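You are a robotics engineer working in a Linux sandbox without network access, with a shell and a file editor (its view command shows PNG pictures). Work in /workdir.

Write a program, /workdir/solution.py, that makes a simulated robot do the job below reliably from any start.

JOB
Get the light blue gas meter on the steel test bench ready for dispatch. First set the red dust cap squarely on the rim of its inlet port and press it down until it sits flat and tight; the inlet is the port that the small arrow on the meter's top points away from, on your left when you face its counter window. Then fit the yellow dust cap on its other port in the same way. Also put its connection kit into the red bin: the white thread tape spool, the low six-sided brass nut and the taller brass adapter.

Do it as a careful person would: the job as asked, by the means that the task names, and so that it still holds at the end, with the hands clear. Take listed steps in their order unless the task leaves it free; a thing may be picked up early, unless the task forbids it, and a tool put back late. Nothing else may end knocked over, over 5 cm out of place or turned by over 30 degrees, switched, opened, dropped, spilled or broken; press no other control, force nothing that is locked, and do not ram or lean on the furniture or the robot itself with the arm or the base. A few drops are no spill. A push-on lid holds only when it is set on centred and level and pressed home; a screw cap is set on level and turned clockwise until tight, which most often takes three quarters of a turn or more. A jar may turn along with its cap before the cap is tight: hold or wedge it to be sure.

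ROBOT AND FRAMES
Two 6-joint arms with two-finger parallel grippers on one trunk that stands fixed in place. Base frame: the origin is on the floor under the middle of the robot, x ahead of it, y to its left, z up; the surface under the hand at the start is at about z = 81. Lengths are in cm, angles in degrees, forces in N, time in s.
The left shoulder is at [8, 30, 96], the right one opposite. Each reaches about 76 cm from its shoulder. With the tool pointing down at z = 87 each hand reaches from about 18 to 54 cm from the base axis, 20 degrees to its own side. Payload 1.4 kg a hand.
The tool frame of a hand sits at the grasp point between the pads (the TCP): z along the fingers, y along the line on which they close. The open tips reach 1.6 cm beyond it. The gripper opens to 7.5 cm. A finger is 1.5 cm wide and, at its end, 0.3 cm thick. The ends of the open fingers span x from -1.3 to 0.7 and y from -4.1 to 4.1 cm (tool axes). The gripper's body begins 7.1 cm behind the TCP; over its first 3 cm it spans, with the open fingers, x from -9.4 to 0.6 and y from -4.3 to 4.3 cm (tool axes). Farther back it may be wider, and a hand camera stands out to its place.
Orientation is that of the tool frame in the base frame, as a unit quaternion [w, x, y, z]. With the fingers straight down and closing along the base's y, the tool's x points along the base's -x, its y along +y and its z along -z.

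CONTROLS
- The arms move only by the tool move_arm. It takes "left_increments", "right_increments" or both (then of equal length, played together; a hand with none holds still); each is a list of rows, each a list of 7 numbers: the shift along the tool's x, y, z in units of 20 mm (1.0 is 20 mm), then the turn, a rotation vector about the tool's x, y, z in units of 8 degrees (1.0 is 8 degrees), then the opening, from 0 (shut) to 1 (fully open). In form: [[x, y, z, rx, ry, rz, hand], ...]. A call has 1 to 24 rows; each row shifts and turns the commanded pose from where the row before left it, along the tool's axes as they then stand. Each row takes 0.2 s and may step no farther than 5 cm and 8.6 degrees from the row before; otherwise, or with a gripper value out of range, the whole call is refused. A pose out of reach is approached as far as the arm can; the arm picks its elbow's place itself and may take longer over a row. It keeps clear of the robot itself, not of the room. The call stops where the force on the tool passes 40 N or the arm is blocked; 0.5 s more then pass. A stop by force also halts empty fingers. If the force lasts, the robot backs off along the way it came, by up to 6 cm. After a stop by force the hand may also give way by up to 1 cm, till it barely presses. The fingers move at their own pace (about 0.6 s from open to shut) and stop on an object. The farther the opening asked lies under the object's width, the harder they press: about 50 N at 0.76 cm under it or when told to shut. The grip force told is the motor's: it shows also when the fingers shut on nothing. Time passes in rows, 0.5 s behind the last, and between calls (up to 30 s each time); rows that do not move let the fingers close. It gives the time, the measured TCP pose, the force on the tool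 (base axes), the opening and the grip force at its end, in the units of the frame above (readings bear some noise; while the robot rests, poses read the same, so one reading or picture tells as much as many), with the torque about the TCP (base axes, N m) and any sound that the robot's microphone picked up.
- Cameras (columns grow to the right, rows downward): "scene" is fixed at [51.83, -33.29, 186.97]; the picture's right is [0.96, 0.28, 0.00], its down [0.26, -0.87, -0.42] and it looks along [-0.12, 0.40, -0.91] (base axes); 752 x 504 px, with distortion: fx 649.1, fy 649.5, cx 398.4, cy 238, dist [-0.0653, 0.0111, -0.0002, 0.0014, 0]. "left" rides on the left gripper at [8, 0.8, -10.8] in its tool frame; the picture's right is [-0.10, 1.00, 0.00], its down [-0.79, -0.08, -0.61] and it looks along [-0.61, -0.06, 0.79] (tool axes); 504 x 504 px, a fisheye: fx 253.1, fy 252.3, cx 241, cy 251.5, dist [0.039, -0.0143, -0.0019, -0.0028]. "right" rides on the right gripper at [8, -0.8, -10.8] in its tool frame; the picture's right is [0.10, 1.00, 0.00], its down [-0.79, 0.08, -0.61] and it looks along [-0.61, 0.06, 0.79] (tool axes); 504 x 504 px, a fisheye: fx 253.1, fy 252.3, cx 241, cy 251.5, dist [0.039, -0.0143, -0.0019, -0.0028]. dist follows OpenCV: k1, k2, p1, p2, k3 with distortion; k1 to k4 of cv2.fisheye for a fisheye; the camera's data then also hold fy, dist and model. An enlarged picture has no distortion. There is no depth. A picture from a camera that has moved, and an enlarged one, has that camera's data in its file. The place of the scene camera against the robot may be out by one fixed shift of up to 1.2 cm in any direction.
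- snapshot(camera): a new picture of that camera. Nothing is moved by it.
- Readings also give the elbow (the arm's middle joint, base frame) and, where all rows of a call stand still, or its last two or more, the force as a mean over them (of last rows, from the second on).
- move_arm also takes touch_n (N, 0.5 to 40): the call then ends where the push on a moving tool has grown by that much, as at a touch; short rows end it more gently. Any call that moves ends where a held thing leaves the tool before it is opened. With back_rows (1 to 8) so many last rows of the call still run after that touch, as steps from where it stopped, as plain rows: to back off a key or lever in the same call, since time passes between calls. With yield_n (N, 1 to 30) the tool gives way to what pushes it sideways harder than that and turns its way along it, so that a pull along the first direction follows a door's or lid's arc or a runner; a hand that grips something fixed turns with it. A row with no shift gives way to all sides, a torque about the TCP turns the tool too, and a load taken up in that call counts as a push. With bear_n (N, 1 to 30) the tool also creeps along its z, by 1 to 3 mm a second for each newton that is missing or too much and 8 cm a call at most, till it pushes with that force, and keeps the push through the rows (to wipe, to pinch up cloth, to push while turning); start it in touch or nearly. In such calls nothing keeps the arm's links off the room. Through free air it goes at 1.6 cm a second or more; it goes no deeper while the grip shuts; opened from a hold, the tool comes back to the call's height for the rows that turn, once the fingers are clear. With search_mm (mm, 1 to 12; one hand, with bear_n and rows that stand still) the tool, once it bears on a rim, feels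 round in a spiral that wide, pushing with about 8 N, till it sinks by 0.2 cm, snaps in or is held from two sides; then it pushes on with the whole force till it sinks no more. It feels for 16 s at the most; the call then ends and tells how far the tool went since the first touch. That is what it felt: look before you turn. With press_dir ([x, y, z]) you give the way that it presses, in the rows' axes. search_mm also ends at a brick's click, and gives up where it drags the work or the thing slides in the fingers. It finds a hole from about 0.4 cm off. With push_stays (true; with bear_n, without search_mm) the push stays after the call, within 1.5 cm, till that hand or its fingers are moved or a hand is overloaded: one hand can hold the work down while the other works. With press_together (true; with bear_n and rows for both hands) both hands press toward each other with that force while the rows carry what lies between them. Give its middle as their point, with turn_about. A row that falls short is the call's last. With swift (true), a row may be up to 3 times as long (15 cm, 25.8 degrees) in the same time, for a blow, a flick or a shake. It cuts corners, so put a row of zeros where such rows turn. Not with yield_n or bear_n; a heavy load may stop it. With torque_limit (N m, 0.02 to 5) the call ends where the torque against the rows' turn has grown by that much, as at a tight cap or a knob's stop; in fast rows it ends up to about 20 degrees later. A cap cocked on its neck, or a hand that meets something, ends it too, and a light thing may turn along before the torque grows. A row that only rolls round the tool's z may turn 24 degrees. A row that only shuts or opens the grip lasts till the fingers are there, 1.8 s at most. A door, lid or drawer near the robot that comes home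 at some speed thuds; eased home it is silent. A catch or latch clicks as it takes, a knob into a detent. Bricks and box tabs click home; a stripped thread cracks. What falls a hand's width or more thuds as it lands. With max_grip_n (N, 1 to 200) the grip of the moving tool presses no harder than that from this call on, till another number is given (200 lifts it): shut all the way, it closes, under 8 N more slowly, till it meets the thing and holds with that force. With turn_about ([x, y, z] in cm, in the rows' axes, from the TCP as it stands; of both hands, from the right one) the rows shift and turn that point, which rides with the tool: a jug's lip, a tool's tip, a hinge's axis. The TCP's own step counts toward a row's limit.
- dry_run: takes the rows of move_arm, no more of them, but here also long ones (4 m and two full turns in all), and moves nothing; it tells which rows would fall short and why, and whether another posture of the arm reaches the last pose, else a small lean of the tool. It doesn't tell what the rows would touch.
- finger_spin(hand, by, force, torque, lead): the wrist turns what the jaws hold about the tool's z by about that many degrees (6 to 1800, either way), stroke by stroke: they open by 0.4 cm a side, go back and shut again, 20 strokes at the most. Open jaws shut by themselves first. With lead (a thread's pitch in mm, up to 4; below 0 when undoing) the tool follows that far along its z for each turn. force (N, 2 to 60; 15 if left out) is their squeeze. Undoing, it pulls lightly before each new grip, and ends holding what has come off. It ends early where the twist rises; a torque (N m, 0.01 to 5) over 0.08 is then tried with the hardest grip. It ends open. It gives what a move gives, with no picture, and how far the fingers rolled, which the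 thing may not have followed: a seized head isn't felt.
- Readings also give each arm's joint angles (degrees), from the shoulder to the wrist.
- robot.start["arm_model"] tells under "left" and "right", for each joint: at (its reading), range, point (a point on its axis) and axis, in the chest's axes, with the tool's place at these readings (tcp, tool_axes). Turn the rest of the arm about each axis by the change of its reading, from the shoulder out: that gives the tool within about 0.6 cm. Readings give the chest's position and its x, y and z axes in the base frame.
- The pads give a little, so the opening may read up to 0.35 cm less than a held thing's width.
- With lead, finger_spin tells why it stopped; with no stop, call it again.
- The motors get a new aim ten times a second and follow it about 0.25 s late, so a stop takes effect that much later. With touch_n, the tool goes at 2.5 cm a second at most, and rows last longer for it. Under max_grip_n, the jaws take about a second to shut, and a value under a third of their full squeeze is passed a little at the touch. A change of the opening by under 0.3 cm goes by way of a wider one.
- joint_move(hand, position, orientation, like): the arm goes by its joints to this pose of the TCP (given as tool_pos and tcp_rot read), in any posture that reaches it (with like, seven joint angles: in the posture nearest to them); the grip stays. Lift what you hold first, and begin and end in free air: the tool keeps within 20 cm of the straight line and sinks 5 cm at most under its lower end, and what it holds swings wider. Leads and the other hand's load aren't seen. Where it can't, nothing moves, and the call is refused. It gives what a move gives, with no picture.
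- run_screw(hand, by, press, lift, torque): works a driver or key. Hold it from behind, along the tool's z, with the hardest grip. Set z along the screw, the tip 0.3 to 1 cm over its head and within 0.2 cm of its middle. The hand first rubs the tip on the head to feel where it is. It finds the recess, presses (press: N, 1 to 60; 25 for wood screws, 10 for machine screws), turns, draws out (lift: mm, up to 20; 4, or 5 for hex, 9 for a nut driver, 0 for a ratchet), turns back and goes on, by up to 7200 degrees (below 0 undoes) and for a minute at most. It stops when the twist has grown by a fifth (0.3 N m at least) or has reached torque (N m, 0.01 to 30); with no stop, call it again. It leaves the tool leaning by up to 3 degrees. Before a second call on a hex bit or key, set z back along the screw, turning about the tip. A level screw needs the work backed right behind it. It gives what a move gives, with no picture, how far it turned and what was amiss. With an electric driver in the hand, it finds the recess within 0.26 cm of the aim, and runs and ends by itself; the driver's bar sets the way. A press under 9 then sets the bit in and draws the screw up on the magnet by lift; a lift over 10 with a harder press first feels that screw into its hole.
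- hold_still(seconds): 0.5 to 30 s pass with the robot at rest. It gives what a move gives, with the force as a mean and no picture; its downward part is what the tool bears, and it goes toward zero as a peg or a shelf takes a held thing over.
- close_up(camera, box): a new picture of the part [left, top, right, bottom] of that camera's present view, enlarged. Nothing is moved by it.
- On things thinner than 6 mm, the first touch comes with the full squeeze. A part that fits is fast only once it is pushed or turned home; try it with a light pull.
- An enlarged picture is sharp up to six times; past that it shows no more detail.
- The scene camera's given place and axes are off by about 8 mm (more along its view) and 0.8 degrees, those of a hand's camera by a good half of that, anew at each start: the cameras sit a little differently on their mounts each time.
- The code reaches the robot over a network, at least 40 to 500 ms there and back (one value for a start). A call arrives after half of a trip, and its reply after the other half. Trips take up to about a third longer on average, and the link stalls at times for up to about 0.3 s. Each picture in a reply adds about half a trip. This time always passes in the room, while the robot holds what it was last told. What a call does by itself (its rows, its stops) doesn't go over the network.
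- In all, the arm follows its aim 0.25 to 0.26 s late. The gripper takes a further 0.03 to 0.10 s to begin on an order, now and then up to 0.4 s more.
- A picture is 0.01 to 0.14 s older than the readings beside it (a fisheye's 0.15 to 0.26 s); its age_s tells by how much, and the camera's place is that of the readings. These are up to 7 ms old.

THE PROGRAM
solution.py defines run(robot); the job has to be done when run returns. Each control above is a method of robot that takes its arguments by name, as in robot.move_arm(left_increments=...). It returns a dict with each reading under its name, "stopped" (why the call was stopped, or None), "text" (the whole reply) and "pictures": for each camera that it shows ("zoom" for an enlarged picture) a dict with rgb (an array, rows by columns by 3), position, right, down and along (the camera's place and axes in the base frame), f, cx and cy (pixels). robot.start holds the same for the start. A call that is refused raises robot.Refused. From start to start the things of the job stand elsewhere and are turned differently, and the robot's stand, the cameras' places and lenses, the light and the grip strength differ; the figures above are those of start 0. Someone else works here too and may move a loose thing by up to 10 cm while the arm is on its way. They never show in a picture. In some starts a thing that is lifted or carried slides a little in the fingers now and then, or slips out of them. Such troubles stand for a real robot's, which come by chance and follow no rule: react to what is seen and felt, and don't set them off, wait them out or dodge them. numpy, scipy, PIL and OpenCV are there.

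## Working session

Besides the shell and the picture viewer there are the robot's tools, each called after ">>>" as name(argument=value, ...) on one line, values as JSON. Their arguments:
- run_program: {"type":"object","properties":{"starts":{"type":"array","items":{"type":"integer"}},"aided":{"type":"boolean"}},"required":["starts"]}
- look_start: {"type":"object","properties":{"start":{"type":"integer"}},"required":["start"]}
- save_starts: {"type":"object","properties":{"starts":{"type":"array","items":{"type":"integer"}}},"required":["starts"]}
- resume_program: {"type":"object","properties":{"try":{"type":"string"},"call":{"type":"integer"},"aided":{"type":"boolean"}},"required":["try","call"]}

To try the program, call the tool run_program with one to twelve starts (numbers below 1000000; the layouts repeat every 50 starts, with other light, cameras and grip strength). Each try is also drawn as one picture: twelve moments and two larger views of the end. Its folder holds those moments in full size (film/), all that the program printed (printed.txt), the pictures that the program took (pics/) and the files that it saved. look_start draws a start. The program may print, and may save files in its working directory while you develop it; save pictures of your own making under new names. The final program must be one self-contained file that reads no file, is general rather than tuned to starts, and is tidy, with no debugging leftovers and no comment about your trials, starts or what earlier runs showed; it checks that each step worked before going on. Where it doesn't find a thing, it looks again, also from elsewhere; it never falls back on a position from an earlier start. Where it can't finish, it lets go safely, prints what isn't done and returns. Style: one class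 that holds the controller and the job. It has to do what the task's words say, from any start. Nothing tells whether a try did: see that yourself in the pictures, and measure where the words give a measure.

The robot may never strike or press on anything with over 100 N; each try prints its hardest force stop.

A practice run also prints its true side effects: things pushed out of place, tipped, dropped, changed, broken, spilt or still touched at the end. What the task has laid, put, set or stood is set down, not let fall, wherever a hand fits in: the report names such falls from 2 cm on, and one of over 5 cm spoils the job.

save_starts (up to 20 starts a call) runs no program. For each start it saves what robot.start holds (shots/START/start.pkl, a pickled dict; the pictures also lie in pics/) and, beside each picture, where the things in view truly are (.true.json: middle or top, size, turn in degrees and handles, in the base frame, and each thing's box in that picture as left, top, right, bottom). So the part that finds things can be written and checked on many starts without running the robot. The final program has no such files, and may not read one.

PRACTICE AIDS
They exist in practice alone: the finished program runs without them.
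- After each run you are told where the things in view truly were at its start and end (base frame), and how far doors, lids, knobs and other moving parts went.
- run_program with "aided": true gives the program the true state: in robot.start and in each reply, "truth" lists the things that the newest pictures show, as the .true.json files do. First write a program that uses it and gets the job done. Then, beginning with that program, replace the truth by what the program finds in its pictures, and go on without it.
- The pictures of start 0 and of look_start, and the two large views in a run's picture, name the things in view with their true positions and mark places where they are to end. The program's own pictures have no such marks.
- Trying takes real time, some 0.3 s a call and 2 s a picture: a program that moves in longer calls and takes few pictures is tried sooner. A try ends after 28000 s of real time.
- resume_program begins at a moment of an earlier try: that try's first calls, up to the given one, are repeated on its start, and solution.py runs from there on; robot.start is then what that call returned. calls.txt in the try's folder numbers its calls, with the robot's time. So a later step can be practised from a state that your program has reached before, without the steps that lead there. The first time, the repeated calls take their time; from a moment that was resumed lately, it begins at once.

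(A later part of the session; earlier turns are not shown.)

```bash
cd /workdir; sed -n 1,330p src/g_job.py
```

```text
# ---------------------------------------------------------------- the job

class Job:
    """Moves the arms, keeps track of the things and does the job. A step that fails raises RuntimeError."""

    def __init__(self, robot):
        self.robot = robot
        self.reading = robot.start
        self.sounds = ''
        self.aim = {hand: self.joints(hand) for hand in SIDE}  # the joint angles last commanded
        self.opening = dict.fromkeys(SIDE, FULL_OPENING)
        self.held = dict.fromkeys(SIDE)
        self.skew = {hand: np.eye(3) for hand in SIDE}  # the true tool axes in those that the motors tell
        self.doubt = {hand: 3.5 ** 2 * np.eye(3) for hand in SIDE}  # the covariance of the skew
        self.mount = {hand: np.zeros(3) for hand in SIDE}
        self.lenses = {camera: make_view(picture) for camera, picture in robot.start['pictures'].items()}
        self.gains = {}
        self.things = {}
        self.stowed = {}  # where the things in the bin lie, in the bin's own frame
        self.edge = None

    # ------------------------------------------------------------ moving

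    def pose(self, hand):
        w, x, y, z = self.reading[hand + '_tcp_rot']
        return np.array(self.reading[hand + '_tool_pos']), Rotation.from_quat([x, y, z, w]).as_matrix()

    def joints(self, hand):
        return inverse(hand, *self.pose(hand))

    def play(self, hand, path):
        """Command the tool through the poses of these joint angles."""
        positions, frames = forward(hand, np.vstack([self.aim[hand], path]))[:2]
        shifts = np.einsum('nji,nj->ni', frames[:-1], np.diff(positions, axis=0)) / 2
        turns = to_vector(np.swapaxes(frames[:-1], 1, 2) @ frames[1:]) / 8
        rows = np.c_[shifts, turns, np.full(len(path), self.opening[hand] / FULL_OPENING)].tolist()
        for first in range(0, len(rows), 24):
            self.reading = self.robot.move_arm(**{hand + '_increments': rows[first:first + 24]})
            self.sounds += ' '.join(line for line in self.reading['text'].splitlines() if line.startswith('heard'))
            lost = self.held[hand] and self.reading[hand + '_opening'] < self.held[hand].width - 1.0
            if self.reading['stopped'] or lost:
                self.aim[hand] = self.joints(hand)
                if lost:
                    name, self.held[hand] = self.held[hand].name, None
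                    raise RuntimeError(f'the {name} slipped out of the fingers')
                raise RuntimeError(self.reading['stopped'])
        self.aim[hand] = path[-1]

    def set_fingers(self, hand, opening):
        self.opening[hand] = min(opening, FULL_OPENING)
        self.play(hand, [self.aim[hand]] * 4)

    def spheres(self, hand, opening):
        """The hand as it truly stands, with what it holds."""
        spheres = hand_spheres(hand, opening)
        spheres[:, :3] = spheres[:, :3] @ self.skew[hand].T
        return spheres

    def load_spheres(self, name, offset, axis):
        """Spheres along the axis of a held thing."""
        radius, height = SHAPES[name].half[0], SHAPES[name].height
        return np.array([[*(offset + axis * z), radius] for z in (0.3, height - 0.3)])

    def solids(self, without=()):
        """What is known to stand in the room, the bench first."""
        edge = self.edge or 36
        back = max([edge + 27] + [thing.origin[0] + 9 for name, thing in self.things.items()]) if self.edge else 80
        solids = [solid((edge + 50, 0), (50, 150), 50, BENCH), solid((back + 20, 0), (20, 150), BENCH, 150),
                  solid((2, 0), (11, 38), 80, 95)]
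        for name, thing in self.things.items():
            at, yaw, model = thing.origin, thing.yaw, SHAPES[name]
            place = lambda x, y: at + turn(2, yaw) @ [x, y, 0]
            if name == 'meter':
                solids += [solid(at, model.half, BENCH, at[2], yaw, 1.5), solid(at, (10.7, 7.7), at[2] - 15, at[2] - 12, yaw),
                           solid(place(0, -9), (7, 2), at[2] - 11, at[2] - 2.2, yaw)]
                solids += [solid(place(x, 0), (2.2, 2.2), at[2], at[2] + 3.9, corner=2.2)
                           for port, x in PORTS.items() if port not in without]
            elif name == 'bin' and name in without:
                solids += [solid(place(x, y), half, BENCH, at[2] + top, yaw) for x, y, half, top in BIN_WALLS]
            elif name == 'bin':
                solids.append(solid(at, model.half, BENCH, at[2] + model.height, yaw))
            elif name not in without:
                solids.append(solid(at, model.half, at[2], at[2] + model.height, corner=model.half[0]))
        return solids

    def travel(self, hand, position, frame):
        """Go to a pose by a way that keeps clear of everything known."""
        spheres = self.spheres(hand, max(self.reading[hand + '_opening'], self.opening[hand]))
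        held = self.held[hand]
        if held:
            spheres = np.vstack([spheres, self.load_spheres(held.name, held.offset, held.axis)])
        goal = inverse(hand, position, frame)
        if not reachable(goal, 0.3):
            raise RuntimeError('a pose is out of reach')
        for margin, nearest in ((3.5, self.edge + 1 if held and self.edge else 0), (3.5, 0), (1.5, 0)):
            route = plan_path(hand, self.joints(hand), goal, spheres, self.solids(), margin, nearest)
            if route is not None:
                break
        else:
            raise RuntimeError('there is no free way')
        self.play(hand, np.vstack([joint_path([self.aim[hand], *route[1:]], 2.3), goal]))
        if np.abs(self.joints(hand) - goal).max() > 3:
            self.aim[hand] = self.joints(hand)
            raise RuntimeError('the arm did not arrive')

    def creep(self, hand, position, frame, tolerance=0.12, calls=6):
        """Go straight to a nearby pose and close in on it, taking up each joint's friction."""
        if not reachable(inverse(hand, position, frame), 0.3):
            raise RuntimeError('a pose is out of reach')
        before, wanted = None, np.zeros(6)
        for _ in range(calls):
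            joints = self.joints(hand)
            here, axes, joint_axes, joint_points = forward(hand, joints)
            miss = np.r_[position - here, to_vector(frame @ axes.T)] * [1, 1, 0.5, 0.03, 0.03, 0.03]
            if length(miss[:3]) < tolerance and length(miss[3:]) < 0.04:
                break
            lead = self.aim[hand] - joints
            if before is None:
                shares = np.linspace(0, 1, int(length(miss * [1, 1, 2, 6, 6, 6])) + 2)[1:, None]
                line = inverse(hand, here + shares * (position - here), to_matrix(shares * miss[3:] / 0.03) @ axes)
                change, stuck = line[-1] - joints, 0
            else:
                jacobian = np.c_[np.radians(np.cross(joint_axes, here - joint_points)) * [1, 1, 0.5], joint_axes * 0.03].T
                change = np.linalg.solve(jacobian.T @ jacobian + 0.05 ** 2 * np.eye(6), jacobian.T @ miss)
                damping = np.where(change * lead < 0, 0.15, 0.04)
                change = 0.85 * np.linalg.solve(jacobian.T @ jacobian + np.diag(damping ** 2), jacobian.T @ miss)
                stuck = (np.abs(joints - before) < 0.3 * np.abs(wanted)) & (change * wanted > 0)
                line = joint_path([joints, joints + change], 1.0)
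            way = np.sign(change)
            push = np.maximum(way * lead + 0.25 * stuck * FRICTION, FRICTION * (0.8 if before is None else 0.5))
            lead = np.clip(np.where(np.abs(change) > 0.025, way * push, lead), -MOST_LEAD, MOST_LEAD)
            before, wanted = joints, change
            self.play(hand, joint_path([self.aim[hand], *(line + lead)], 2.3))

    def rise(self, hand, height):
        """Lift the tool straight up, by less where the arm cannot reach that high."""
        position, frame = self.pose(hand)
        for step in np.arange(height, 0, -1):
            if reachable(inverse(hand, position + step * UP, frame), 0.35):
                self.creep(hand, position + step * UP, frame, calls=1)
                return

    def park(self, hand):
        self.travel(hand, PARKED * [1, SIDE[hand], 1], attitude(0, 45 * SIDE[hand]))

    # ------------------------------------------------------------ choosing poses

    def grips(self, hand, name):
        """For each of TILTS, at heading 0: the tool's axes, and the way from the TCP to the origin of a gripped thing."""
        frames = attitude(TILTS, 0)
        levers = frames @ PAD
        levers[:, 2] = (frames @ TIP_CORNER)[:, 2] - GRIP_HEIGHT[name]
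        return frames @ self.skew[hand].T, levers

    def present_grip(self, hand):
        """The same for the thing in the hand, held upright."""
        held = self.held[hand]
        across = unit(np.array([0, 1, 0]) - held.axis[1] * held.axis)
        frame = np.array([np.cross(across, held.axis), across, held.axis])
        return frame[None], (frame @ held.offset)[None]

    def rate(self, hand, grips, target, opening, without, rises):
        """Score each grip at each of HEADINGS by the room that the hand has on its way down to the target."""
        swings = turn(2, HEADINGS)
        frames = swings @ grips[0][:, None]
        positions = target - np.einsum('hij,gj->ghi', swings, grips[1])
        spheres = self.spheres(hand, opening)
        bench, *others = self.solids(without)
        joints = [inverse(hand, positions + rise * UP, frames) for rise in rises]
        room = np.where(reachable(joints[0]) & reachable(joints[-1], 0.6), 2.0, -9.0)
        for angles in joints:
            live = room > -1
            room[live] = np.minimum.reduce([room[live], clearance(hand, angles[live], spheres, others),
                                            clearance(hand, angles[live], spheres[spheres[:, 2] < -7.5], [bench])])
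        return SimpleNamespace(positions=positions, frames=frames, score=room - 0.004 * np.abs(joints[0][..., 4] - 90))

    def best(self, rating, what):
        index = np.unravel_index(rating.score.argmax(), rating.score.shape)
        if rating.score[index] < LEAST_ROOM:
            raise RuntimeError(f'there is no room for the hand at the {what}')
        return rating.positions[index], rating.frames[index]

    def viewpoint(self, hand, name, attempt):
        """A pose from which the hand's camera sees a thing well; each attempt looks from another side."""
        model = SHAPES[name]
        target = self.things[name].origin + UP * model.height / 2
        radial = np.degrees(np.arctan2(target[1] - 30 * SIDE[hand], target[0] - 6))
        wanted_slope, wanted_range = {'meter': (28, 24), 'bin': (48, 28)}.get(name, (48, 23))
        slope, below, swing, distance = (grid.ravel() for grid in np.meshgrid(
            np.arange(20, 71, 7), (14, 22, 30, 38), np.arange(-50, 51, 10), np.arange(20, 45, 4)))
        frames = attitude(52 - slope + below, radial + swing) @ self.skew[hand].T
        eyes = target + distance[:, None] * (turn(2, radial + swing) @ turn(1, slope))[..., 0] * -1
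        positions = eyes - frames @ self.lenses[hand].eye
        joints = inverse(hand, positions, frames)
        cost = (np.abs(slope - wanted_slope) / 10 + np.abs(below - 22) / 12 + np.abs(distance - wanted_range) / 5
                + np.abs(swing - (0, 30, -30)[attempt % 3]) / 20 + 99 * ~reachable(joints, 0.6))
        cost += 2 * np.maximum(0, 6 - clearance(hand, joints, self.spheres(hand, FULL_OPENING), self.solids()))
        if name != 'meter':
            hiding = self.solids(without=(name,))[1:] if name != 'bin' else self.solids()[1:2]
            cost += 3 * np.maximum(0, 2.5 - distance_to(hiding, np.linspace(eyes, target, 10)[:-1]).min(0))
        if self.held[hand] and self.edge:
            cost += np.maximum(0, self.edge + 2 - positions[:, 0]) / 2
        return positions[cost.argmin()], frames[cost.argmin()]

    # ------------------------------------------------------------ seeing

    def corrected(self, camera, view):
        """Put a hand camera's view where the camera truly is."""
        if camera in SIDE:
            lens = self.lenses[camera]
            frame = view.axes @ lens.axes.T
            view.pivot = view.eye - frame @ lens.eye
            frame = frame @ self.skew[camera]
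            view.eye, view.axes = view.pivot + frame @ (lens.eye + self.mount[camera]), frame @ lens.axes
        return view

    def snapshot(self, camera):
        view = make_view(self.robot.snapshot(camera=camera)['pictures'][camera])
        view.rgb *= self.gains[camera]
        return self.corrected(camera, view)

    def close_up(self, camera, middle, radius):
        """An enlarged picture of a ball round a point; None if the point is out of the camera's view."""
        whole = SimpleNamespace(**vars(self.lenses[camera]))
        if camera in SIDE:
            position, frame = self.pose(camera)
            whole.eye, whole.axes = position + frame @ whole.eye, frame @ whole.axes
        whole = self.corrected(camera, whole)
        if not inside(whole, project(whole, middle)):
            return None
        pixels = project(whole, middle + radius * np.vstack([whole.axes.T, -whole.axes.T]))
        box = np.clip([pixels.min(0), pixels.max(0)], 0, whole.rgb.shape[1::-1])
        view = make_view(self.robot.close_up(camera=camera, box=box.astype(int).ravel().tolist())['pictures']['zoom'])
        view.rgb *= self.gains[camera]
        return self.corrected(camera, view)

    def calibrate(self):
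        """Park both arms out of the scene camera's way, and learn each camera's colours and each hand camera's mount."""
        for hand in SIDE:
            self.play(hand, joint_path([self.aim[hand], inverse(hand, CLEAR * [1, SIDE[hand], 1], attitude(0, 0))], 2.3))
            self.park(hand)
        for camera, first in self.lenses.items():
            self.gains[camera] = white_balance(first.rgb)
            if camera in SIDE:
                lens = make_view(self.robot.snapshot(camera=camera)['pictures'][camera])
                position, frame = self.pose(camera)
                lens.eye, lens.axes = (lens.eye - position) @ frame, frame.T @ lens.axes
                darkest = np.maximum(first.rgb, lens.rgb).mean(-1)
                self.lenses[camera], self.mount[camera] = lens, mount_error(lens, darkest, self.reading[camera + '_opening'])

    def level(self, hand, view, fit):
        """Learn the hand's skew from how an upright thing seems to lean, and correct the fit by it."""
        frame = view.axes @ self.lenses[hand].axes.T
        lean = np.degrees(np.cross(fit.axes[:, 2], UP))[:2]
        noise = 0.6 ** 2 * np.eye(2) + (fit.axes @ fit.covariance[3:, 3:] @ fit.axes.T)[:2, :2]
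        doubt = self.doubt[hand] + 0.7 ** 2 * np.eye(3)
        gain = doubt @ frame[:2].T @ np.linalg.inv(frame[:2] @ doubt @ frame[:2].T + noise)
        self.skew[hand] = self.skew[hand] @ to_matrix(gain @ lean)
        self.doubt[hand] = doubt - gain @ frame[:2] @ doubt
        correction = to_matrix(frame @ gain @ lean)
        for moved, point in ((fit, 'origin'), (view, 'eye')):
            setattr(moved, point, view.pivot + correction @ (getattr(moved, point) - view.pivot))
            moved.axes = correction @ moved.axes

    def examine(self, name, camera, origin, yaw=None, reach=2.0):
        """Fit a thing's shape to a close-up of a place. Returns the fit, or None if the thing is not there."""
        model = SHAPES[name]
        view = self.close_up(camera, origin + UP * model.height / 2, length([*model.half, model.height / 2]) + 0.6 * reach)
        if view is None:
            return None
        if not model.period:
            yaws = [yaw or 0]
        else:
            yaws = np.arange(0, model.period, 7.5) if yaw is None else yaw + np.arange(-10, 11, 5)
        ranges = np.linspace(0.92, 1.08, 5) if camera in SIDE else [1]
        poses = [(view.eye + (origin - view.eye) * r, turn(2, y)) for r in ranges for y in yaws]
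        fit = refine(view, model, *search(view, model, poses, reach), lean=4 if camera in SIDE else 0.5)
        fit.view = view
        if camera == 'scene':
            fit.origin = view.eye + (fit.origin - view.eye) * (origin[2] - view.eye[2]) / (fit.origin[2] - view.eye[2])
        plausible = fit.shown > 0.6 and fit.axes[2, 2] > 0.97 and abs(fit.origin[2] - origin[2]) < 2.5
        return fit if plausible and fit.support > LEAST_SUPPORT.get(name, 0.4) else None

    def record(self, name, camera, fit):
        """Take a fit as the thing's place; False if it is the meter and its arrow cannot be read."""
        if camera in SIDE and name != 'bin':
            self.level(camera, fit.view, fit)
        yaw = np.degrees(np.arctan2(fit.axes[1, 0], fit.axes[0, 0]))
        if name == 'meter':
            match = arrow_match(fit.view, fit.origin, yaw)
            if abs(match) < 0.15:
                if name not in self.things:
                    return False
                match = 90 - abs(wrap(yaw - self.things[name].yaw))
            yaw += 0 if match > 0 else 180
        self.things[name] = SimpleNamespace(origin=fit.origin, yaw=yaw)
        if name == 'bin':
            for item, place in self.stowed.items():
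                self.things[item].origin = fit.origin + turn(2, yaw) @ place
        return True

    def confirm(self, name, camera, reach=2.0):
        """Measure a thing anew where it was last seen; False if it is not there."""
        thing = self.things[name]
        fit = self.examine(name, camera, thing.origin, thing.yaw, reach)
        return bool(fit) and self.record(name, camera, fit)

    def scan(self, name, camera, view):
        """Search a whole picture for a thing."""
        places = spots(view, SHAPES[name], BENCH + METER_HEIGHT * (name == 'meter'), 4)
        if name in self.things:
            places.sort(key=lambda place: length(place - self.things[name].origin))
        fits = []
        for place in places:
            fits += filter(None, [self.examine(name, camera, place, reach=1.5 + 0.5 * SHAPES[name].half[1])])
            if fits and fits[-1].support > LEAST_SUPPORT.get(name, 0.4) + 0.15:
                break
        return bool(fits) and self.record(name, camera, max(fits, key=lambda fit: fit.support))

    def survey(self, names):
        """Look for things with the scene camera and, failing that, along the bench with the hands' cameras."""
        for hand in SIDE:
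            if not self.held[hand]:
                self.park(hand)
        view = self.snapshot('scene')
        missing = [name for name in names if not self.scan(name, 'scene', view)]
        for hand in SIDE:
            for position, tilt, heading in LOOKOUTS:
                if missing and not self.held[hand]:
```

```bash
cd /workdir; sed -n 331,660p src/g_job.py
```

```text
                    self.travel(hand, np.array(position) * [1, SIDE[hand], 1], attitude(tilt, heading * SIDE[hand]))
                    view = self.snapshot(hand)
                    missing = [name for name in missing if not self.scan(name, hand, view)]
            if not self.held[hand]:
                self.park(hand)

    def locate(self, name, hand):
        """Measure a thing from close by with a hand's camera, searching for it if it is not where it was."""
        self.make_way(hand)
        for attempt in range(3):
            if name in self.things:
                self.travel(hand, *self.viewpoint(hand, name, attempt))
                if self.confirm(name, hand, 4.0) or self.scan(name, hand, self.snapshot(hand)):
                    return
            self.survey([name])
        raise RuntimeError(f'the {name} is nowhere to be seen')

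    def make_way(self, hand):
        for other in SIDE:
            if other != hand and length(self.pose(other)[0] - PARKED * [1, SIDE[other], 1]) > 4:
                self.park(other)

    def inspect_grip(self, hand):
        """See how the held cap sits between the fingers."""
        held = self.held[hand]
        position, frame = self.pose(hand)
        origin, model = position + frame @ held.offset, SHAPES[held.name]
        upright = frame @ self.present_grip(hand)[0][0].T
        view = self.close_up(hand, origin + upright[:, 2] * 0.8, 3.6)
        poses = [(view.eye + (origin - view.eye) * r, upright @ turn(1, pivot))
                 for r in (0.94, 0.97, 1, 1.03, 1.06) for pivot in (0, -6, 6, -14, 14, -25, 25, -40, 40)]
        fit = refine(view, model, *search(view, model, poses, 1.2), lean=5)
        if fit.support < 0.4:
            raise RuntimeError(f'the {held.name} does not sit properly in the fingers')
        told = view.axes @ self.lenses[hand].axes.T @ self.skew[hand].T
        held.offset, held.axis = (fit.origin - view.pivot) @ told, fit.axes[:, 2] @ told

    # ------------------------------------------------------------ picking and putting

    def rate_pick(self, hand, name, origin):
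        rating = self.rate(hand, self.grips(hand, name), origin, GRIP_WIDTH[name] + 2.4, (name,), (0, 2.5, 5, 8))
        if SHAPES[name].period and name == 'nut':
            rating.score -= 0.03 * np.abs(wrap(HEADINGS - self.things[name].yaw, 60))
        return rating

    def pick(self, hand, name, wishes):
        """Take up a thing that has just been located, with the tilt that suits both it and the wishes' scores."""
        tilt = None
        for look in range(3):
            rating = self.rate_pick(hand, name, self.things[name].origin)
            if tilt is None or rating.score[tilt].max() < LEAST_ROOM:
                tilt = (np.minimum(rating.score.max(1), wishes) + 0.2 * wishes - 0.004 * TILTS).argmax()
            rating.score[np.arange(len(TILTS)) != tilt] = -9
            if look:
                rating.score -= 0.01 * length(to_vector(self.pose(hand)[1].T @ rating.frames[tilt]))
            position, frame = self.best(rating, name)
            hover = max(6.0, 3.6 + self.things[name].origin[2] - (position + frame @ self.lenses[hand].eye)[2])
            if look and length(self.pose(hand)[0] - position - hover * UP) < 1.5:
                break
            self.opening[hand] = min(GRIP_WIDTH[name] + 2.4, FULL_OPENING)
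            self.travel(hand, position + hover * UP, frame)
            if not self.confirm(name, hand):
                raise RuntimeError(f'the {name} is no longer where it was')
        self.creep(hand, position + 3 * UP, frame, 0.2)
        self.creep(hand, position, frame)
        self.set_fingers(hand, 0)
        width = self.reading[hand + '_opening']
        if not GRIP_WIDTH[name] - 0.9 < width < 2 * SHAPES[name].half[0] + 0.3:
            raise RuntimeError(f'the fingers missed the {name}')
        position, frame = self.pose(hand)
        origin = self.things.pop(name).origin
        self.held[hand] = SimpleNamespace(name=name, width=width, axis=frame[2], source=origin,
                                          offset=(origin - position) @ frame * [1, 0, 1])
        self.rise(hand, 6)

    def rate_puts(self, hand, name, grips, places):
        """Rate the grips for setting a thing down at each of the (origin, bonus) places."""
        ratings = []
        for origin, bonus in places:
            ratings.append(self.rate(hand, grips, origin, GRIP_WIDTH[name] + 0.7, ('bin', name), (0, 2, 5, 10)))
            ratings[-1].score = np.minimum(ratings[-1].score, 1.0) + bonus
        return SimpleNamespace(**{key: np.concatenate([vars(r)[key] for r in ratings], 1) for key in vars(ratings[0])})

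    def bin_places(self, name):
        """Where a thing can stand in the bin: on a free part of the floor or squarely on the spool."""
        box, radius = self.things['bin'], SHAPES[name].half[0]
        places = []
        for x in np.arange(-3, 3.1, 1):
            for y in np.arange(-4.5, 4, 1):
                gaps = [length(place[:2] - [x, y]) - SHAPES[item].half[0] for item, place in self.stowed.items()]
                gap = min([5.6 - abs(x), y + 7.5, 6.6 - y] + gaps) - radius
                if gap > 0.2:
                    places.append(([x, y, 0.3], min(gap - 0.8, 0) + 0.08 * y * (not self.stowed)))
        if name == 'nut' and 'tape' in self.stowed:
            places.append((self.stowed['tape'] + UP * SHAPES['tape'].height, 0))
        return [(box.origin + turn(2, box.yaw) @ place, bonus) for place, bonus in places]

    def bench_places(self, near):
        """Free places along the bench's front edge, those near a point preferred."""
        places = [np.array([self.edge + x, y, BENCH]) for x in (6, 11) for y in np.arange(-48, 49, 4)]
        return [(place, -0.01 * length(place - near)) for place in places if distance_to(self.solids()[1:], place) > 5]

    def put(self, hand, position, frame):
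        """Lower the held thing from above until it stands, let go and lift the hand."""
        held = self.held[hand]
        self.creep(hand, position + 9 * UP, frame, 0.2, 3)
        self.creep(hand, position + 3 * UP, frame, 0.2, 3)
        self.creep(hand, position - 0.3 * UP, frame, 0.15, 3)
        if self.pose(hand)[0][2] > position[2] + 1.2:
            raise RuntimeError(f'something is in the way of the {held.name}')
        self.let_go(hand, 0.7)
        self.things[held.name].origin = position + frame @ held.offset
        self.rise(hand, 11)

    def let_go(self, hand, gap):
        held, self.held[hand] = self.held[hand], None
        position, frame = self.pose(hand)
        self.things[held.name] = SimpleNamespace(origin=position + frame @ held.offset, yaw=0.0)
        self.set_fingers(hand, self.reading[hand + '_opening'] + 0.2 + gap)

    def put_on_bench(self, hand, places):
        name = self.held[hand].name
        position, frame = self.best(self.rate_puts(hand, name, self.present_grip(hand), places), 'bench')
        self.travel(hand, position + 9 * UP, frame)
        self.put(hand, position, frame)

    def nearest_hand(self, name):
        return 'left' if self.things[name].origin[1] > -3 else 'right'

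    # ------------------------------------------------------------ the caps

    def port(self, port):
        """The middle of a port's foot on the meter's top."""
        meter = self.things['meter']
        return meter.origin + turn(2, meter.yaw) @ [PORTS[port], 0, 0]

    def rate_port(self, hand, port, grips):
        return self.rate(hand, grips, self.port(port) + UP * (RIM - SKIRT), 5.6, (port, *CAPS), (0, 2.5, 5))

    def fetch_cap(self, cap, port):
        """Take up a cap with a hand and a tilt that reach the port, moving it to a better place first if need be."""
        self.locate('meter', 'right')
        wishes = {hand: self.rate_port(hand, port, self.grips(hand, cap)).score.max(1) - 0.06 * np.maximum(TILTS - 68, 0)
                  for hand in SIDE}
        hand = 'right' if wishes['right'].max() > min(0.8, wishes['left'].max() - 0.5) else 'left'
        if cap not in self.things:
            self.survey([cap])
        helper = self.nearest_hand(cap) if cap in self.things else hand
        self.locate(cap, helper)
        if self.edge is None:
            self.find_edge(helper, cap)

        def worth(origin):
            return np.minimum(self.rate_pick(hand, cap, origin).score.max(1), wishes[hand]).max()

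        if worth(self.things[cap].origin) < min(0.6, wishes[hand].max() - 0.3):
            places = [(place, bonus + min(worth(place), 1.2) - 1.2) for place, bonus in self.bench_places(self.things[cap].origin)]
            self.pick(helper, cap, self.rate_puts(helper, cap, self.grips(helper, cap), places).score.max(1))
            self.put_on_bench(helper, places)
            self.locate(cap, hand)
        elif helper != hand:
            self.locate(cap, hand)
        self.pick(hand, cap, wishes[hand])
        return hand

    def find_edge(self, hand, name):
        """Measure the bench's front edge from beside a thing that has just been located."""
        for attempt in range(1, 4):
            self.edge = front_edge(self.snapshot(hand), self.things[name].origin)
            if self.edge:
                return
            self.travel(hand, *self.viewpoint(hand, name, attempt))
        raise RuntimeError("the bench's front edge is not to be seen")

    def measure_port(self, hand, port):
        """Fit the port's thread in a close-up and shift the meter to match."""
        fit = self.examine('port', hand, self.port(port), self.things['meter'].yaw, 1.2)
        if not fit:
            raise RuntimeError(f'the {port} is not where it was')
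        view, thread = fit.view, SHAPES['thread']
        poses = [(view.eye + (fit.origin - view.eye) * r, fit.axes) for r in np.linspace(0.96, 1.04, 7)]
        fit = refine(view, thread, *search(view, thread, poses, 0.15), lean=3)
        self.level(hand, view, fit)
        self.things['meter'].origin += fit.origin - self.port(port)

    def seat(self, hand, port):
        """Set the held cap on the port, so that it sinks over the rim."""
        self.locate('meter', hand)
        self.inspect_grip(hand)
        position, frame = self.best(self.rate_port(hand, port, self.present_grip(hand)), port)
        ahead = np.cross(frame[:, 1], UP)
        heading = np.degrees(np.arctan2(ahead[1], ahead[0]))
        low = max(0.7, self.port(port)[2] + 2.6 - SKIRT - (position + frame @ self.lenses[hand].eye)[2])

        def over_rim(height, beyond=0.0):
            (upright,), (lever,) = self.present_grip(hand)
            target = self.port(port) + UP * (RIM + height) + unit(ahead) * beyond
            return target - turn(2, heading) @ lever, turn(2, heading) @ upright

        def height():
            here, axes = self.pose(hand)
            return (here + axes @ self.held[hand].offset - self.port(port))[2] - RIM

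        self.travel(hand, *over_rim(max(low, 3.0)))
        self.measure_port(hand, port)
        for beyond in (0.05, 0.25, -0.2, 0.45):
            self.creep(hand, *over_rim(low, beyond))
            self.inspect_grip(hand)
            self.measure_port(hand, port)
            self.creep(hand, *over_rim(0.3, beyond), 0.05, 8)
            for back in (0, 0.2, 0.4):
                self.creep(hand, *over_rim(-0.7, beyond - back), 0.1, 3)
                if height() < -0.45:
                    here, axes = self.pose(hand)
                    self.creep(hand, here - UP * (height() + SKIRT + 0.1), axes, 0.1, 3)
                    break
            if height() < -0.85:
                return
            self.rise(hand, 1.5)
        raise RuntimeError(f'the cap does not slip over the {port}')

    def press(self, hand, cap, port):
        """Press the middle of the seated cap with the shut fingertips until it snaps home."""
        frames = attitude(TILTS, 0)
        grips = frames @ self.skew[hand].T, frames @ TIP_CORNER
        for force in (18, 25, 32):
            rating = self.rate(hand, grips, self.things[cap].origin + UP * 1.6, 0.8, (port, cap), (0, 3))
            rating.score -= 0.01 * length(to_vector(self.pose(hand)[1].T @ rating.frames.reshape(-1, 3, 3))).reshape(len(TILTS), -1)
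            rating.score -= 0.1 * np.maximum(TILTS - 74, 0)[:, None]
            position, frame = self.best(rating, cap)
            self.opening[hand] = 0.8
            self.creep(hand, position + 2.5 * UP, frame, 0.3, 2)
            self.creep(hand, position + 0.3 * UP, frame, 0.08)
            self.creep(hand, position - 0.2 * UP, frame, calls=2)
            here, axes, joint_axes, joint_points = forward(hand, self.joints(hand))
            arms = np.cross(here + axes @ TIP_CORNER - joint_points, -UP) / 100
            stroke = np.degrees(np.sum(arms * joint_axes, 1) * force / STIFFNESS)
            shares = np.r_[np.linspace(0.1, 1, 10), 1, 1, 1, np.linspace(0.9, 0, 10)]
            self.play(hand, self.aim[hand] + shares[:, None] * stroke)
            self.rise(hand, 4)
            if 'snap' in self.sounds:
                return
        raise RuntimeError(f'the {cap} does not snap home')

    def fit_cap(self, cap, port):
        self.sounds = ''
        hand = self.fetch_cap(cap, port)
        self.seat(hand, port)
        self.let_go(hand, 1.2)
        self.rise(hand, 5)
        self.press(hand, cap, port)
        del self.things[cap]

    # ------------------------------------------------------------ the kit

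    def stow(self, name):
        self.stowed.pop(name, None)
        if name not in self.things:
            self.survey([name])
        hand = self.nearest_hand(name) if name in self.things else 'left'
        self.locate('bin', hand)
        self.locate(name, hand)
        self.pick(hand, name, self.rate_puts(hand, name, self.grips(hand, name), self.bin_places(name)).score.max(1))
        self.locate('bin', hand)
        for _ in range(2):
            position, frame = self.best(self.rate_puts(hand, name, self.present_grip(hand), self.bin_places(name)), 'bin')
            if length(self.pose(hand)[0] - position - 11 * UP) < 3:
                break
            self.travel(hand, position + 11 * UP, frame)
            if not self.confirm('bin', hand):
                raise RuntimeError('the bin is no longer where it was')
        position, frame = self.best(self.rate_puts(hand, name, self.present_grip(hand), self.bin_places(name)), 'bin')
        self.put(hand, position, frame)
        box = self.things['bin']
        self.stowed[name] = (self.things[name].origin - box.origin) @ turn(2, box.yaw)

    # ------------------------------------------------------------ the whole job

    def recover(self):
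        """After a failed step: get both hands clear and empty, setting down what they hold."""
        for hand in SIDE:
            if length(self.pose(hand)[0] - PARKED * [1, SIDE[hand], 1]) < 4:
                continue
            try:
                if self.held[hand]:
                    self.rise(hand, 6)
                    self.put_on_bench(hand, self.bench_places(self.held[hand].source))
                else:
                    self.set_fingers(hand, self.reading[hand + '_opening'] + 1.5)
                    self.rise(hand, 6)
            except RuntimeError as trouble:
                print(f'while getting clear: {trouble}')

    def attempt(self, what, step, *arguments):
        for _ in range(ATTEMPTS):
            try:
                step(*arguments)
                print('done:', what)
                return True
            except RuntimeError as trouble:
                print(f'{what}: {trouble}')
                self.recover()
        print('NOT DONE:', what)
        return False

    def run(self):
        self.calibrate()
        self.survey(['meter', 'bin', *CAPS, *KIT])
        for cap, port in CAPS.items():
            self.attempt(f'{cap} on the {port}', self.fit_cap, cap, port)
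        for name in KIT:
            self.attempt(f'{name} into the bin', self.stow, name)
        for hand in SIDE:
            self.park(hand)


def run(robot):
    Job(robot).run()
```

```bash
cd /workdir; sed -n 151,260p runs/012_start17/log.txt; ls runs/012_start17; cat runs/012_start17/printed.txt; cat dev/vis.py
```

```text
[139 222]   fit#35 bin hand [60.86 19.71 81.64] yaw -179 lean [0.5 0.1] sup 0.47 shown 1.0 err [ 0.66 -0.29  0.64] tyaw 0.0 ttilt 0
[139 222]   best bin score 0.96
[139 222]   best bin score 0.96
[139 222] == put left
[141 225]   creep 2 l at [61.52 20.37 92.87] tilt 33 hd -5 op 5.07 miss [0.15 0.02 0.06] lead [ 0.2 -1.5  0.3 -0.6  0.3  0.4]
[144 229]   creep 3 l at [61.34 20.23 86.7 ] tilt 32 hd -5 op 5.07 miss [-0.03 -0.12 -0.11] lead [-0.2 -0.4 -0.1 -0.2 -0.2  0.1]
[147 232]   creep 3 l at [61.59 20.39 83.84] tilt 33 hd -5 op 5.07 miss [0.22 0.04 0.33] lead [-0.   1.2  0.8 -0.1  0.1 -0.1]
[148 234] fingers l at [61.58 20.42 83.71] tilt 33 hd -5 op 5.99
[149 237]   creep 1 l at [61.66 20.41 95.16] tilt 33 hd -5 op 5.99 miss [ 0.08 -0.01  0.45] lead [ 0.  -0.2  0.1  0.   0.3  0. ]
done: tape into the bin
[149 237] == stow nut
[149 237] == locate bin left
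[150 239] travel l at [54.76 21.09 99.98] tilt 26 hd -21 op 5.99
[151 239]   fit#36 bin hand [61.21 20.23 81.2 ] yaw -179 lean [1.9 0.9] sup 0.40 shown 1.0 err [1.01 0.23 0.2 ] tyaw 0.0 ttilt 0
[151 239] == locate nut left
[152 245] travel l at [45.42 28.1  93.85] tilt 25 hd -2 op 5.99
[153 245]   fit#37 nut hand [50.77 29.39 81.21] yaw 5 lean [0. 0.] sup 0.76 shown 1.0 err [0.57 0.29 0.21] tyaw 92.0 ttilt 0
[153 245]      skew [-2.   1.7  1.6] -> [50.77 29.39 81.21]
[153 245] == pick left nut
[153 245]   best nut score 1.45
[154 248] travel l at [50.18 29.7  89.32] tilt 30 hd -40 op 6.48
[155 248]   fit#38 nut hand [50.59 29.21 81.14] yaw 5 lean [-0.4  0.3] sup 0.63 shown 1.0 err [0.39 0.11 0.14] tyaw 92.0 ttilt 0
[155 248]      skew [-1.8  1.7  1.4] -> [50.57 29.19 81.14]
[155 248]   best nut score 1.44
[156 250]   creep 1 l at [50.14 29.43 86.09] tilt 30 hd -40 op 6.48 miss [-0.06 -0.07 -0.01] lead [ 0.2  0.5  0.7 -0.8 -0.2  0.3]
[157 251]   creep 1 l at [50.27 29.45 83.18] tilt 30 hd -40 op 6.48 miss [ 0.07 -0.05  0.08] lead [ 0.1  0.4  1.  -1.   0.2  0.3]
[158 253] fingers l at [50.53 29.48 83.2 ] tilt 31 hd -40 op 3.78
[159 255]   creep 1 l at [50.26 29.49 88.59] tilt 30 hd -40 op 3.78 miss [-0.27  0.01 -0.61] lead [ 0.1 -1.1 -0.5 -0.1  0.1  0.2]
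[159 255] == locate bin left
[160 260] travel l at [ 54.48  20.69 100.27] tilt 26 hd -10 op 3.78
[161 260]   fit#39 bin hand [61.17 20.37 81.3 ] yaw -179 lean [2.9 1.8] sup 0.38 shown 1.0 err [0.97 0.37 0.3 ] tyaw 0.0 ttilt 0
[161 260]   best bin score 0.39
[162 263] travel l at [61.88 20.68 96.24] tilt 31 hd -6 op 3.78
[163 263]   fit#40 bin hand [61.32 19.62 81.19] yaw -177 lean [1.5 1.1] sup 0.54 shown 1.0 err [ 1.12 -0.38  0.19] tyaw 0.0 ttilt 0
[163 263]   best bin score 0.38
[163 263]   best bin score 0.38
[163 263] == put left
[165 266]   creep 2 l at [62.15 20.29 93.9 ] tilt 31 hd -5 op 3.78 miss [ 0.06  0.04 -0.15] lead [ 0.3 -1.7  0.4 -1.2  0.2  0.2]
[167 269]   creep 2 l at [61.93 20.21 87.93] tilt 31 hd -6 op 3.78 miss [-0.16 -0.04 -0.12] lead [ 0.1  0.2  0.  -0.1 -0.   0. ]
[170 272]   creep 3 l at [62.3  20.26 85.29] tilt 32 hd -5 op 3.78 miss [0.21 0.01 0.54] lead [0.1 2.  0.6 0.2 0.3 0.3]
[171 274] fingers l at [62.36 20.27 85.15] tilt 32 hd -5 op 4.65
[172 278]   creep 1 l at [62.29 20.32 94.99] tilt 30 hd -5 op 4.65 miss [-0.07  0.05 -1.16] lead [ 0.2  0.9 -1.   0.7  0.3  0.4]
done: nut into the bin
[172 278] == stow adapter
[172 278] == locate bin left
[173 281] travel l at [54.93 21.04 99.56] tilt 25 hd -20 op 4.65
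[174 281]   fit#41 bin hand [61.28 20.54 81.32] yaw -177 lean [-0.2  1.7] sup 0.42 shown 1.0 err [1.08 0.54 0.32] tyaw 0.0 ttilt 0
[174 281] == locate adapter left
[175 286] travel l at [48.3  39.66 94.86] tilt 25 hd 14 op 4.65
[176 286]   fit#42 adapter hand [52.75 42.33 81.7 ] yaw 18 lean [-0.2 -0.1] sup 0.77 shown 1.0 err [-0.05  0.63  0.7 ] tyaw 165.0 ttilt 0
[176 286]      skew [-1.7  1.6  1.4] -> [52.77 42.31 81.7 ]
[176 286] == pick left adapter
[176 286]   best adapter score 2.00
[177 289] travel l at [52.46 41.97 92.55] tilt 23 hd 19 op 4.84
[178 289]   fit#43 adapter hand [52.96 42.23 81.47] yaw 18 lean [-0.1  0.1] sup 0.81 shown 1.0 err [0.16 0.53 0.47] tyaw 165.0 ttilt 0
[178 289]      skew [-1.7  1.7  1.4] -> [52.95 42.23 81.47]
[178 289]   best adapter score 1.99
[179 291]   creep 1 l at [52.62 42.16 89.1 ] tilt 23 hd 20 op 4.84 miss [0.05 0.07 0.1 ] lead [-0.2  0.7  0.3 -0.   0.2  0.6]
[181 293]   creep 2 l at [52.5  42.05 86.03] tilt 22 hd 20 op 4.84 miss [-0.07 -0.04  0.03] lead [-0.1 -0.3  1.1 -0.3  0.1  0. ]
[182 295] fingers l at [52.32 42.01 85.79] tilt 22 hd 20 op 2.09
[183 297]   creep 1 l at [52.08 41.95 90.97] tilt 21 hd 20 op 2.09 miss [-0.24 -0.06 -0.82] lead [-0.2 -1.2 -0.8  0.2 -0.1 -0.1]
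[183 297] == locate bin left
[184 300] travel l at [ 54.5   21.   100.13] tilt 26 hd -9 op 2.09
[185 300]   fit#44 bin hand [61.23 20.12 81.14] yaw -177 lean [-1.2  1.4] sup 0.42 shown 1.0 err [1.03 0.12 0.14] tyaw 0.0 ttilt 0
[185 300]   best bin score -0.03
[186 304] travel l at [58.14 24.29 97.03] tilt 22 hd 9 op 2.08
[187 304]   fit#45 bin hand [62.09 20.73 80.88] yaw -176 lean [-2.5  0.6] sup 0.40 shown 1.0 err [ 1.89  0.73 -0.12] tyaw 0.0 ttilt 0
[187 304]   best bin score -0.13
[187 304]   best bin score -0.13
[187 304] == put left
[190 308]   creep 3 l at [59.08 25.26 94.96] tilt 22 hd 4 op 2.08 miss [-0.03  0.09  0.46] lead [-0.1 -1.8  1.8 -1.7 -0.1 -0.1]
[192 312]   creep 2 l at [59.09 25.17 88.22] tilt 22 hd 4 op 2.08 miss [-0.02 -0.   -0.28] lead [-0.1 -2.   1.1 -1.1  0.4  0.1]
[195 315]   creep 3 l at [59.27 25.12 85.99] tilt 22 hd 4 op 2.03 miss [ 0.16 -0.05  0.79] lead [-0.2  2.9  1.8 -1.9  0.2 -0.1]
[196 317] fingers l at [59.46 25.21 85.74] tilt 23 hd 4 op 2.97
[197 321]   creep 1 l at [59.33 25.22 94.02] tilt 20 hd 4 op 2.97 miss [-0.13  0.01 -1.72] lead [-0.2  0.2 -0.1 -0.2 -0.   0.1]
done: adapter into the bin
[199 330] travel l at [23.31 47.26 98.98] tilt 3 hd 44 op 2.97
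[200 331] travel r at [ 22.96 -46.94  98.99] tilt 3 hd -45 op 0.91
calls.txt
film
film.png
log.pkl
log.txt
pics
printed.txt
solution.py
done: red cap on the inlet
done: yellow cap on the outlet
done: tape into the bin
done: nut into the bin
done: adapter into the bin
import sys,pickle,json,glob
import numpy as np
exec(''.join(open(f).read() for f in sorted(glob.glob('/workdir/src/[a-f]_*.py'))))
np.set_printoptions(suppress=True,linewidth=200,precision=2)
from PIL import Image, ImageDraw
def overlay(view,items,size=500,text=''):
    k=size/view.rgb.shape[0]
    im=Image.fromarray(np.clip(view.rgb,0,255).astype(np.uint8)).resize((int(view.rgb.shape[1]*k),size),Image.BICUBIC); d=ImageDraw.Draw(im)
    for sh,o,a in items:
        _,px,n,c=drawn(view,sh,o,a)
        for (u,v),ci in zip((px+0.5)*k-0.5,c): d.ellipse([u-1,v-1,u+1,v+1],fill=(0,255,0) if ci else (0,255,255))
    if view.eye[2]<150: im=im.rotate(180)
    w=(im.size[0]-size)//2; im=im.crop((w,0,w+size,size)); ImageDraw.Draw(im).text((3,3),text,fill=(255,0,255))
    return im
def grid(ims,cols=3,out='/tmp/a.png'):
    w,h=ims[0].size; G=Image.new('RGB',(cols*w,((len(ims)-1)//cols+1)*h))
    for j,i in enumerate(ims): G.paste(i,((j%cols)*w,(j//cols)*h))
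    G.save(out)
def things(r):
    t=r.get('truth',[]); return t['things'] if isinstance(t,dict) else t
def load(run): return dict(pickle.load(open(f'/workdir/runs/{run}/log.pkl','rb')))
def pic(r): return make_view(list(r['pictures'].values())[0])
def sharp_score(v,sh,o,a,blur):
    key=('s',blur)
    if getattr(v,'key',None)!=key: v.sl=slopes(v,sh.colour,blur); v.key=key
    _,px,n,c=drawn(v,sh,o,a)
    pl,ri=edge_strength(sample(v.sl[0],px[:,None]),sample(v.sl[1],px[:,None]),n[:,:1,None],n[:,1:,None])
    return float(np.mean(pl[:,0]+c*ri[:,0]))
def tune(make,x0,cases,steps=(0.2,0.1,0.05,0.025),fixed=()):
    """cases: [view, origin, axes]"""
    x=np.array(x0,float)
    for st in steps:
        for rep in range(2):
            sh=make(x)
            for c in cases: f=refine(c[0],sh,c[1],c[2],4); c[1],c[2]=f.origin,f.axes
            def sc(x):
                sh=make(x); return np.mean([sharp_score(c[0],sh,c[1],c[2],round(max(1,0.6*st*c[0].focal[0]/length(c[1]-c[0].eye)),1)) for c in cases])
            best=sc(x)
            for i in range(len(x)):
                if i in fixed: continue
                for d in (st,-st):
                    while True:
                        y=x.copy(); y[i]+=d; s=sc(y)
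                        if s>best+1e-4: x,best=y,s
                        else: break
        print(st,x,round(best,3),flush=True)
    return x
```

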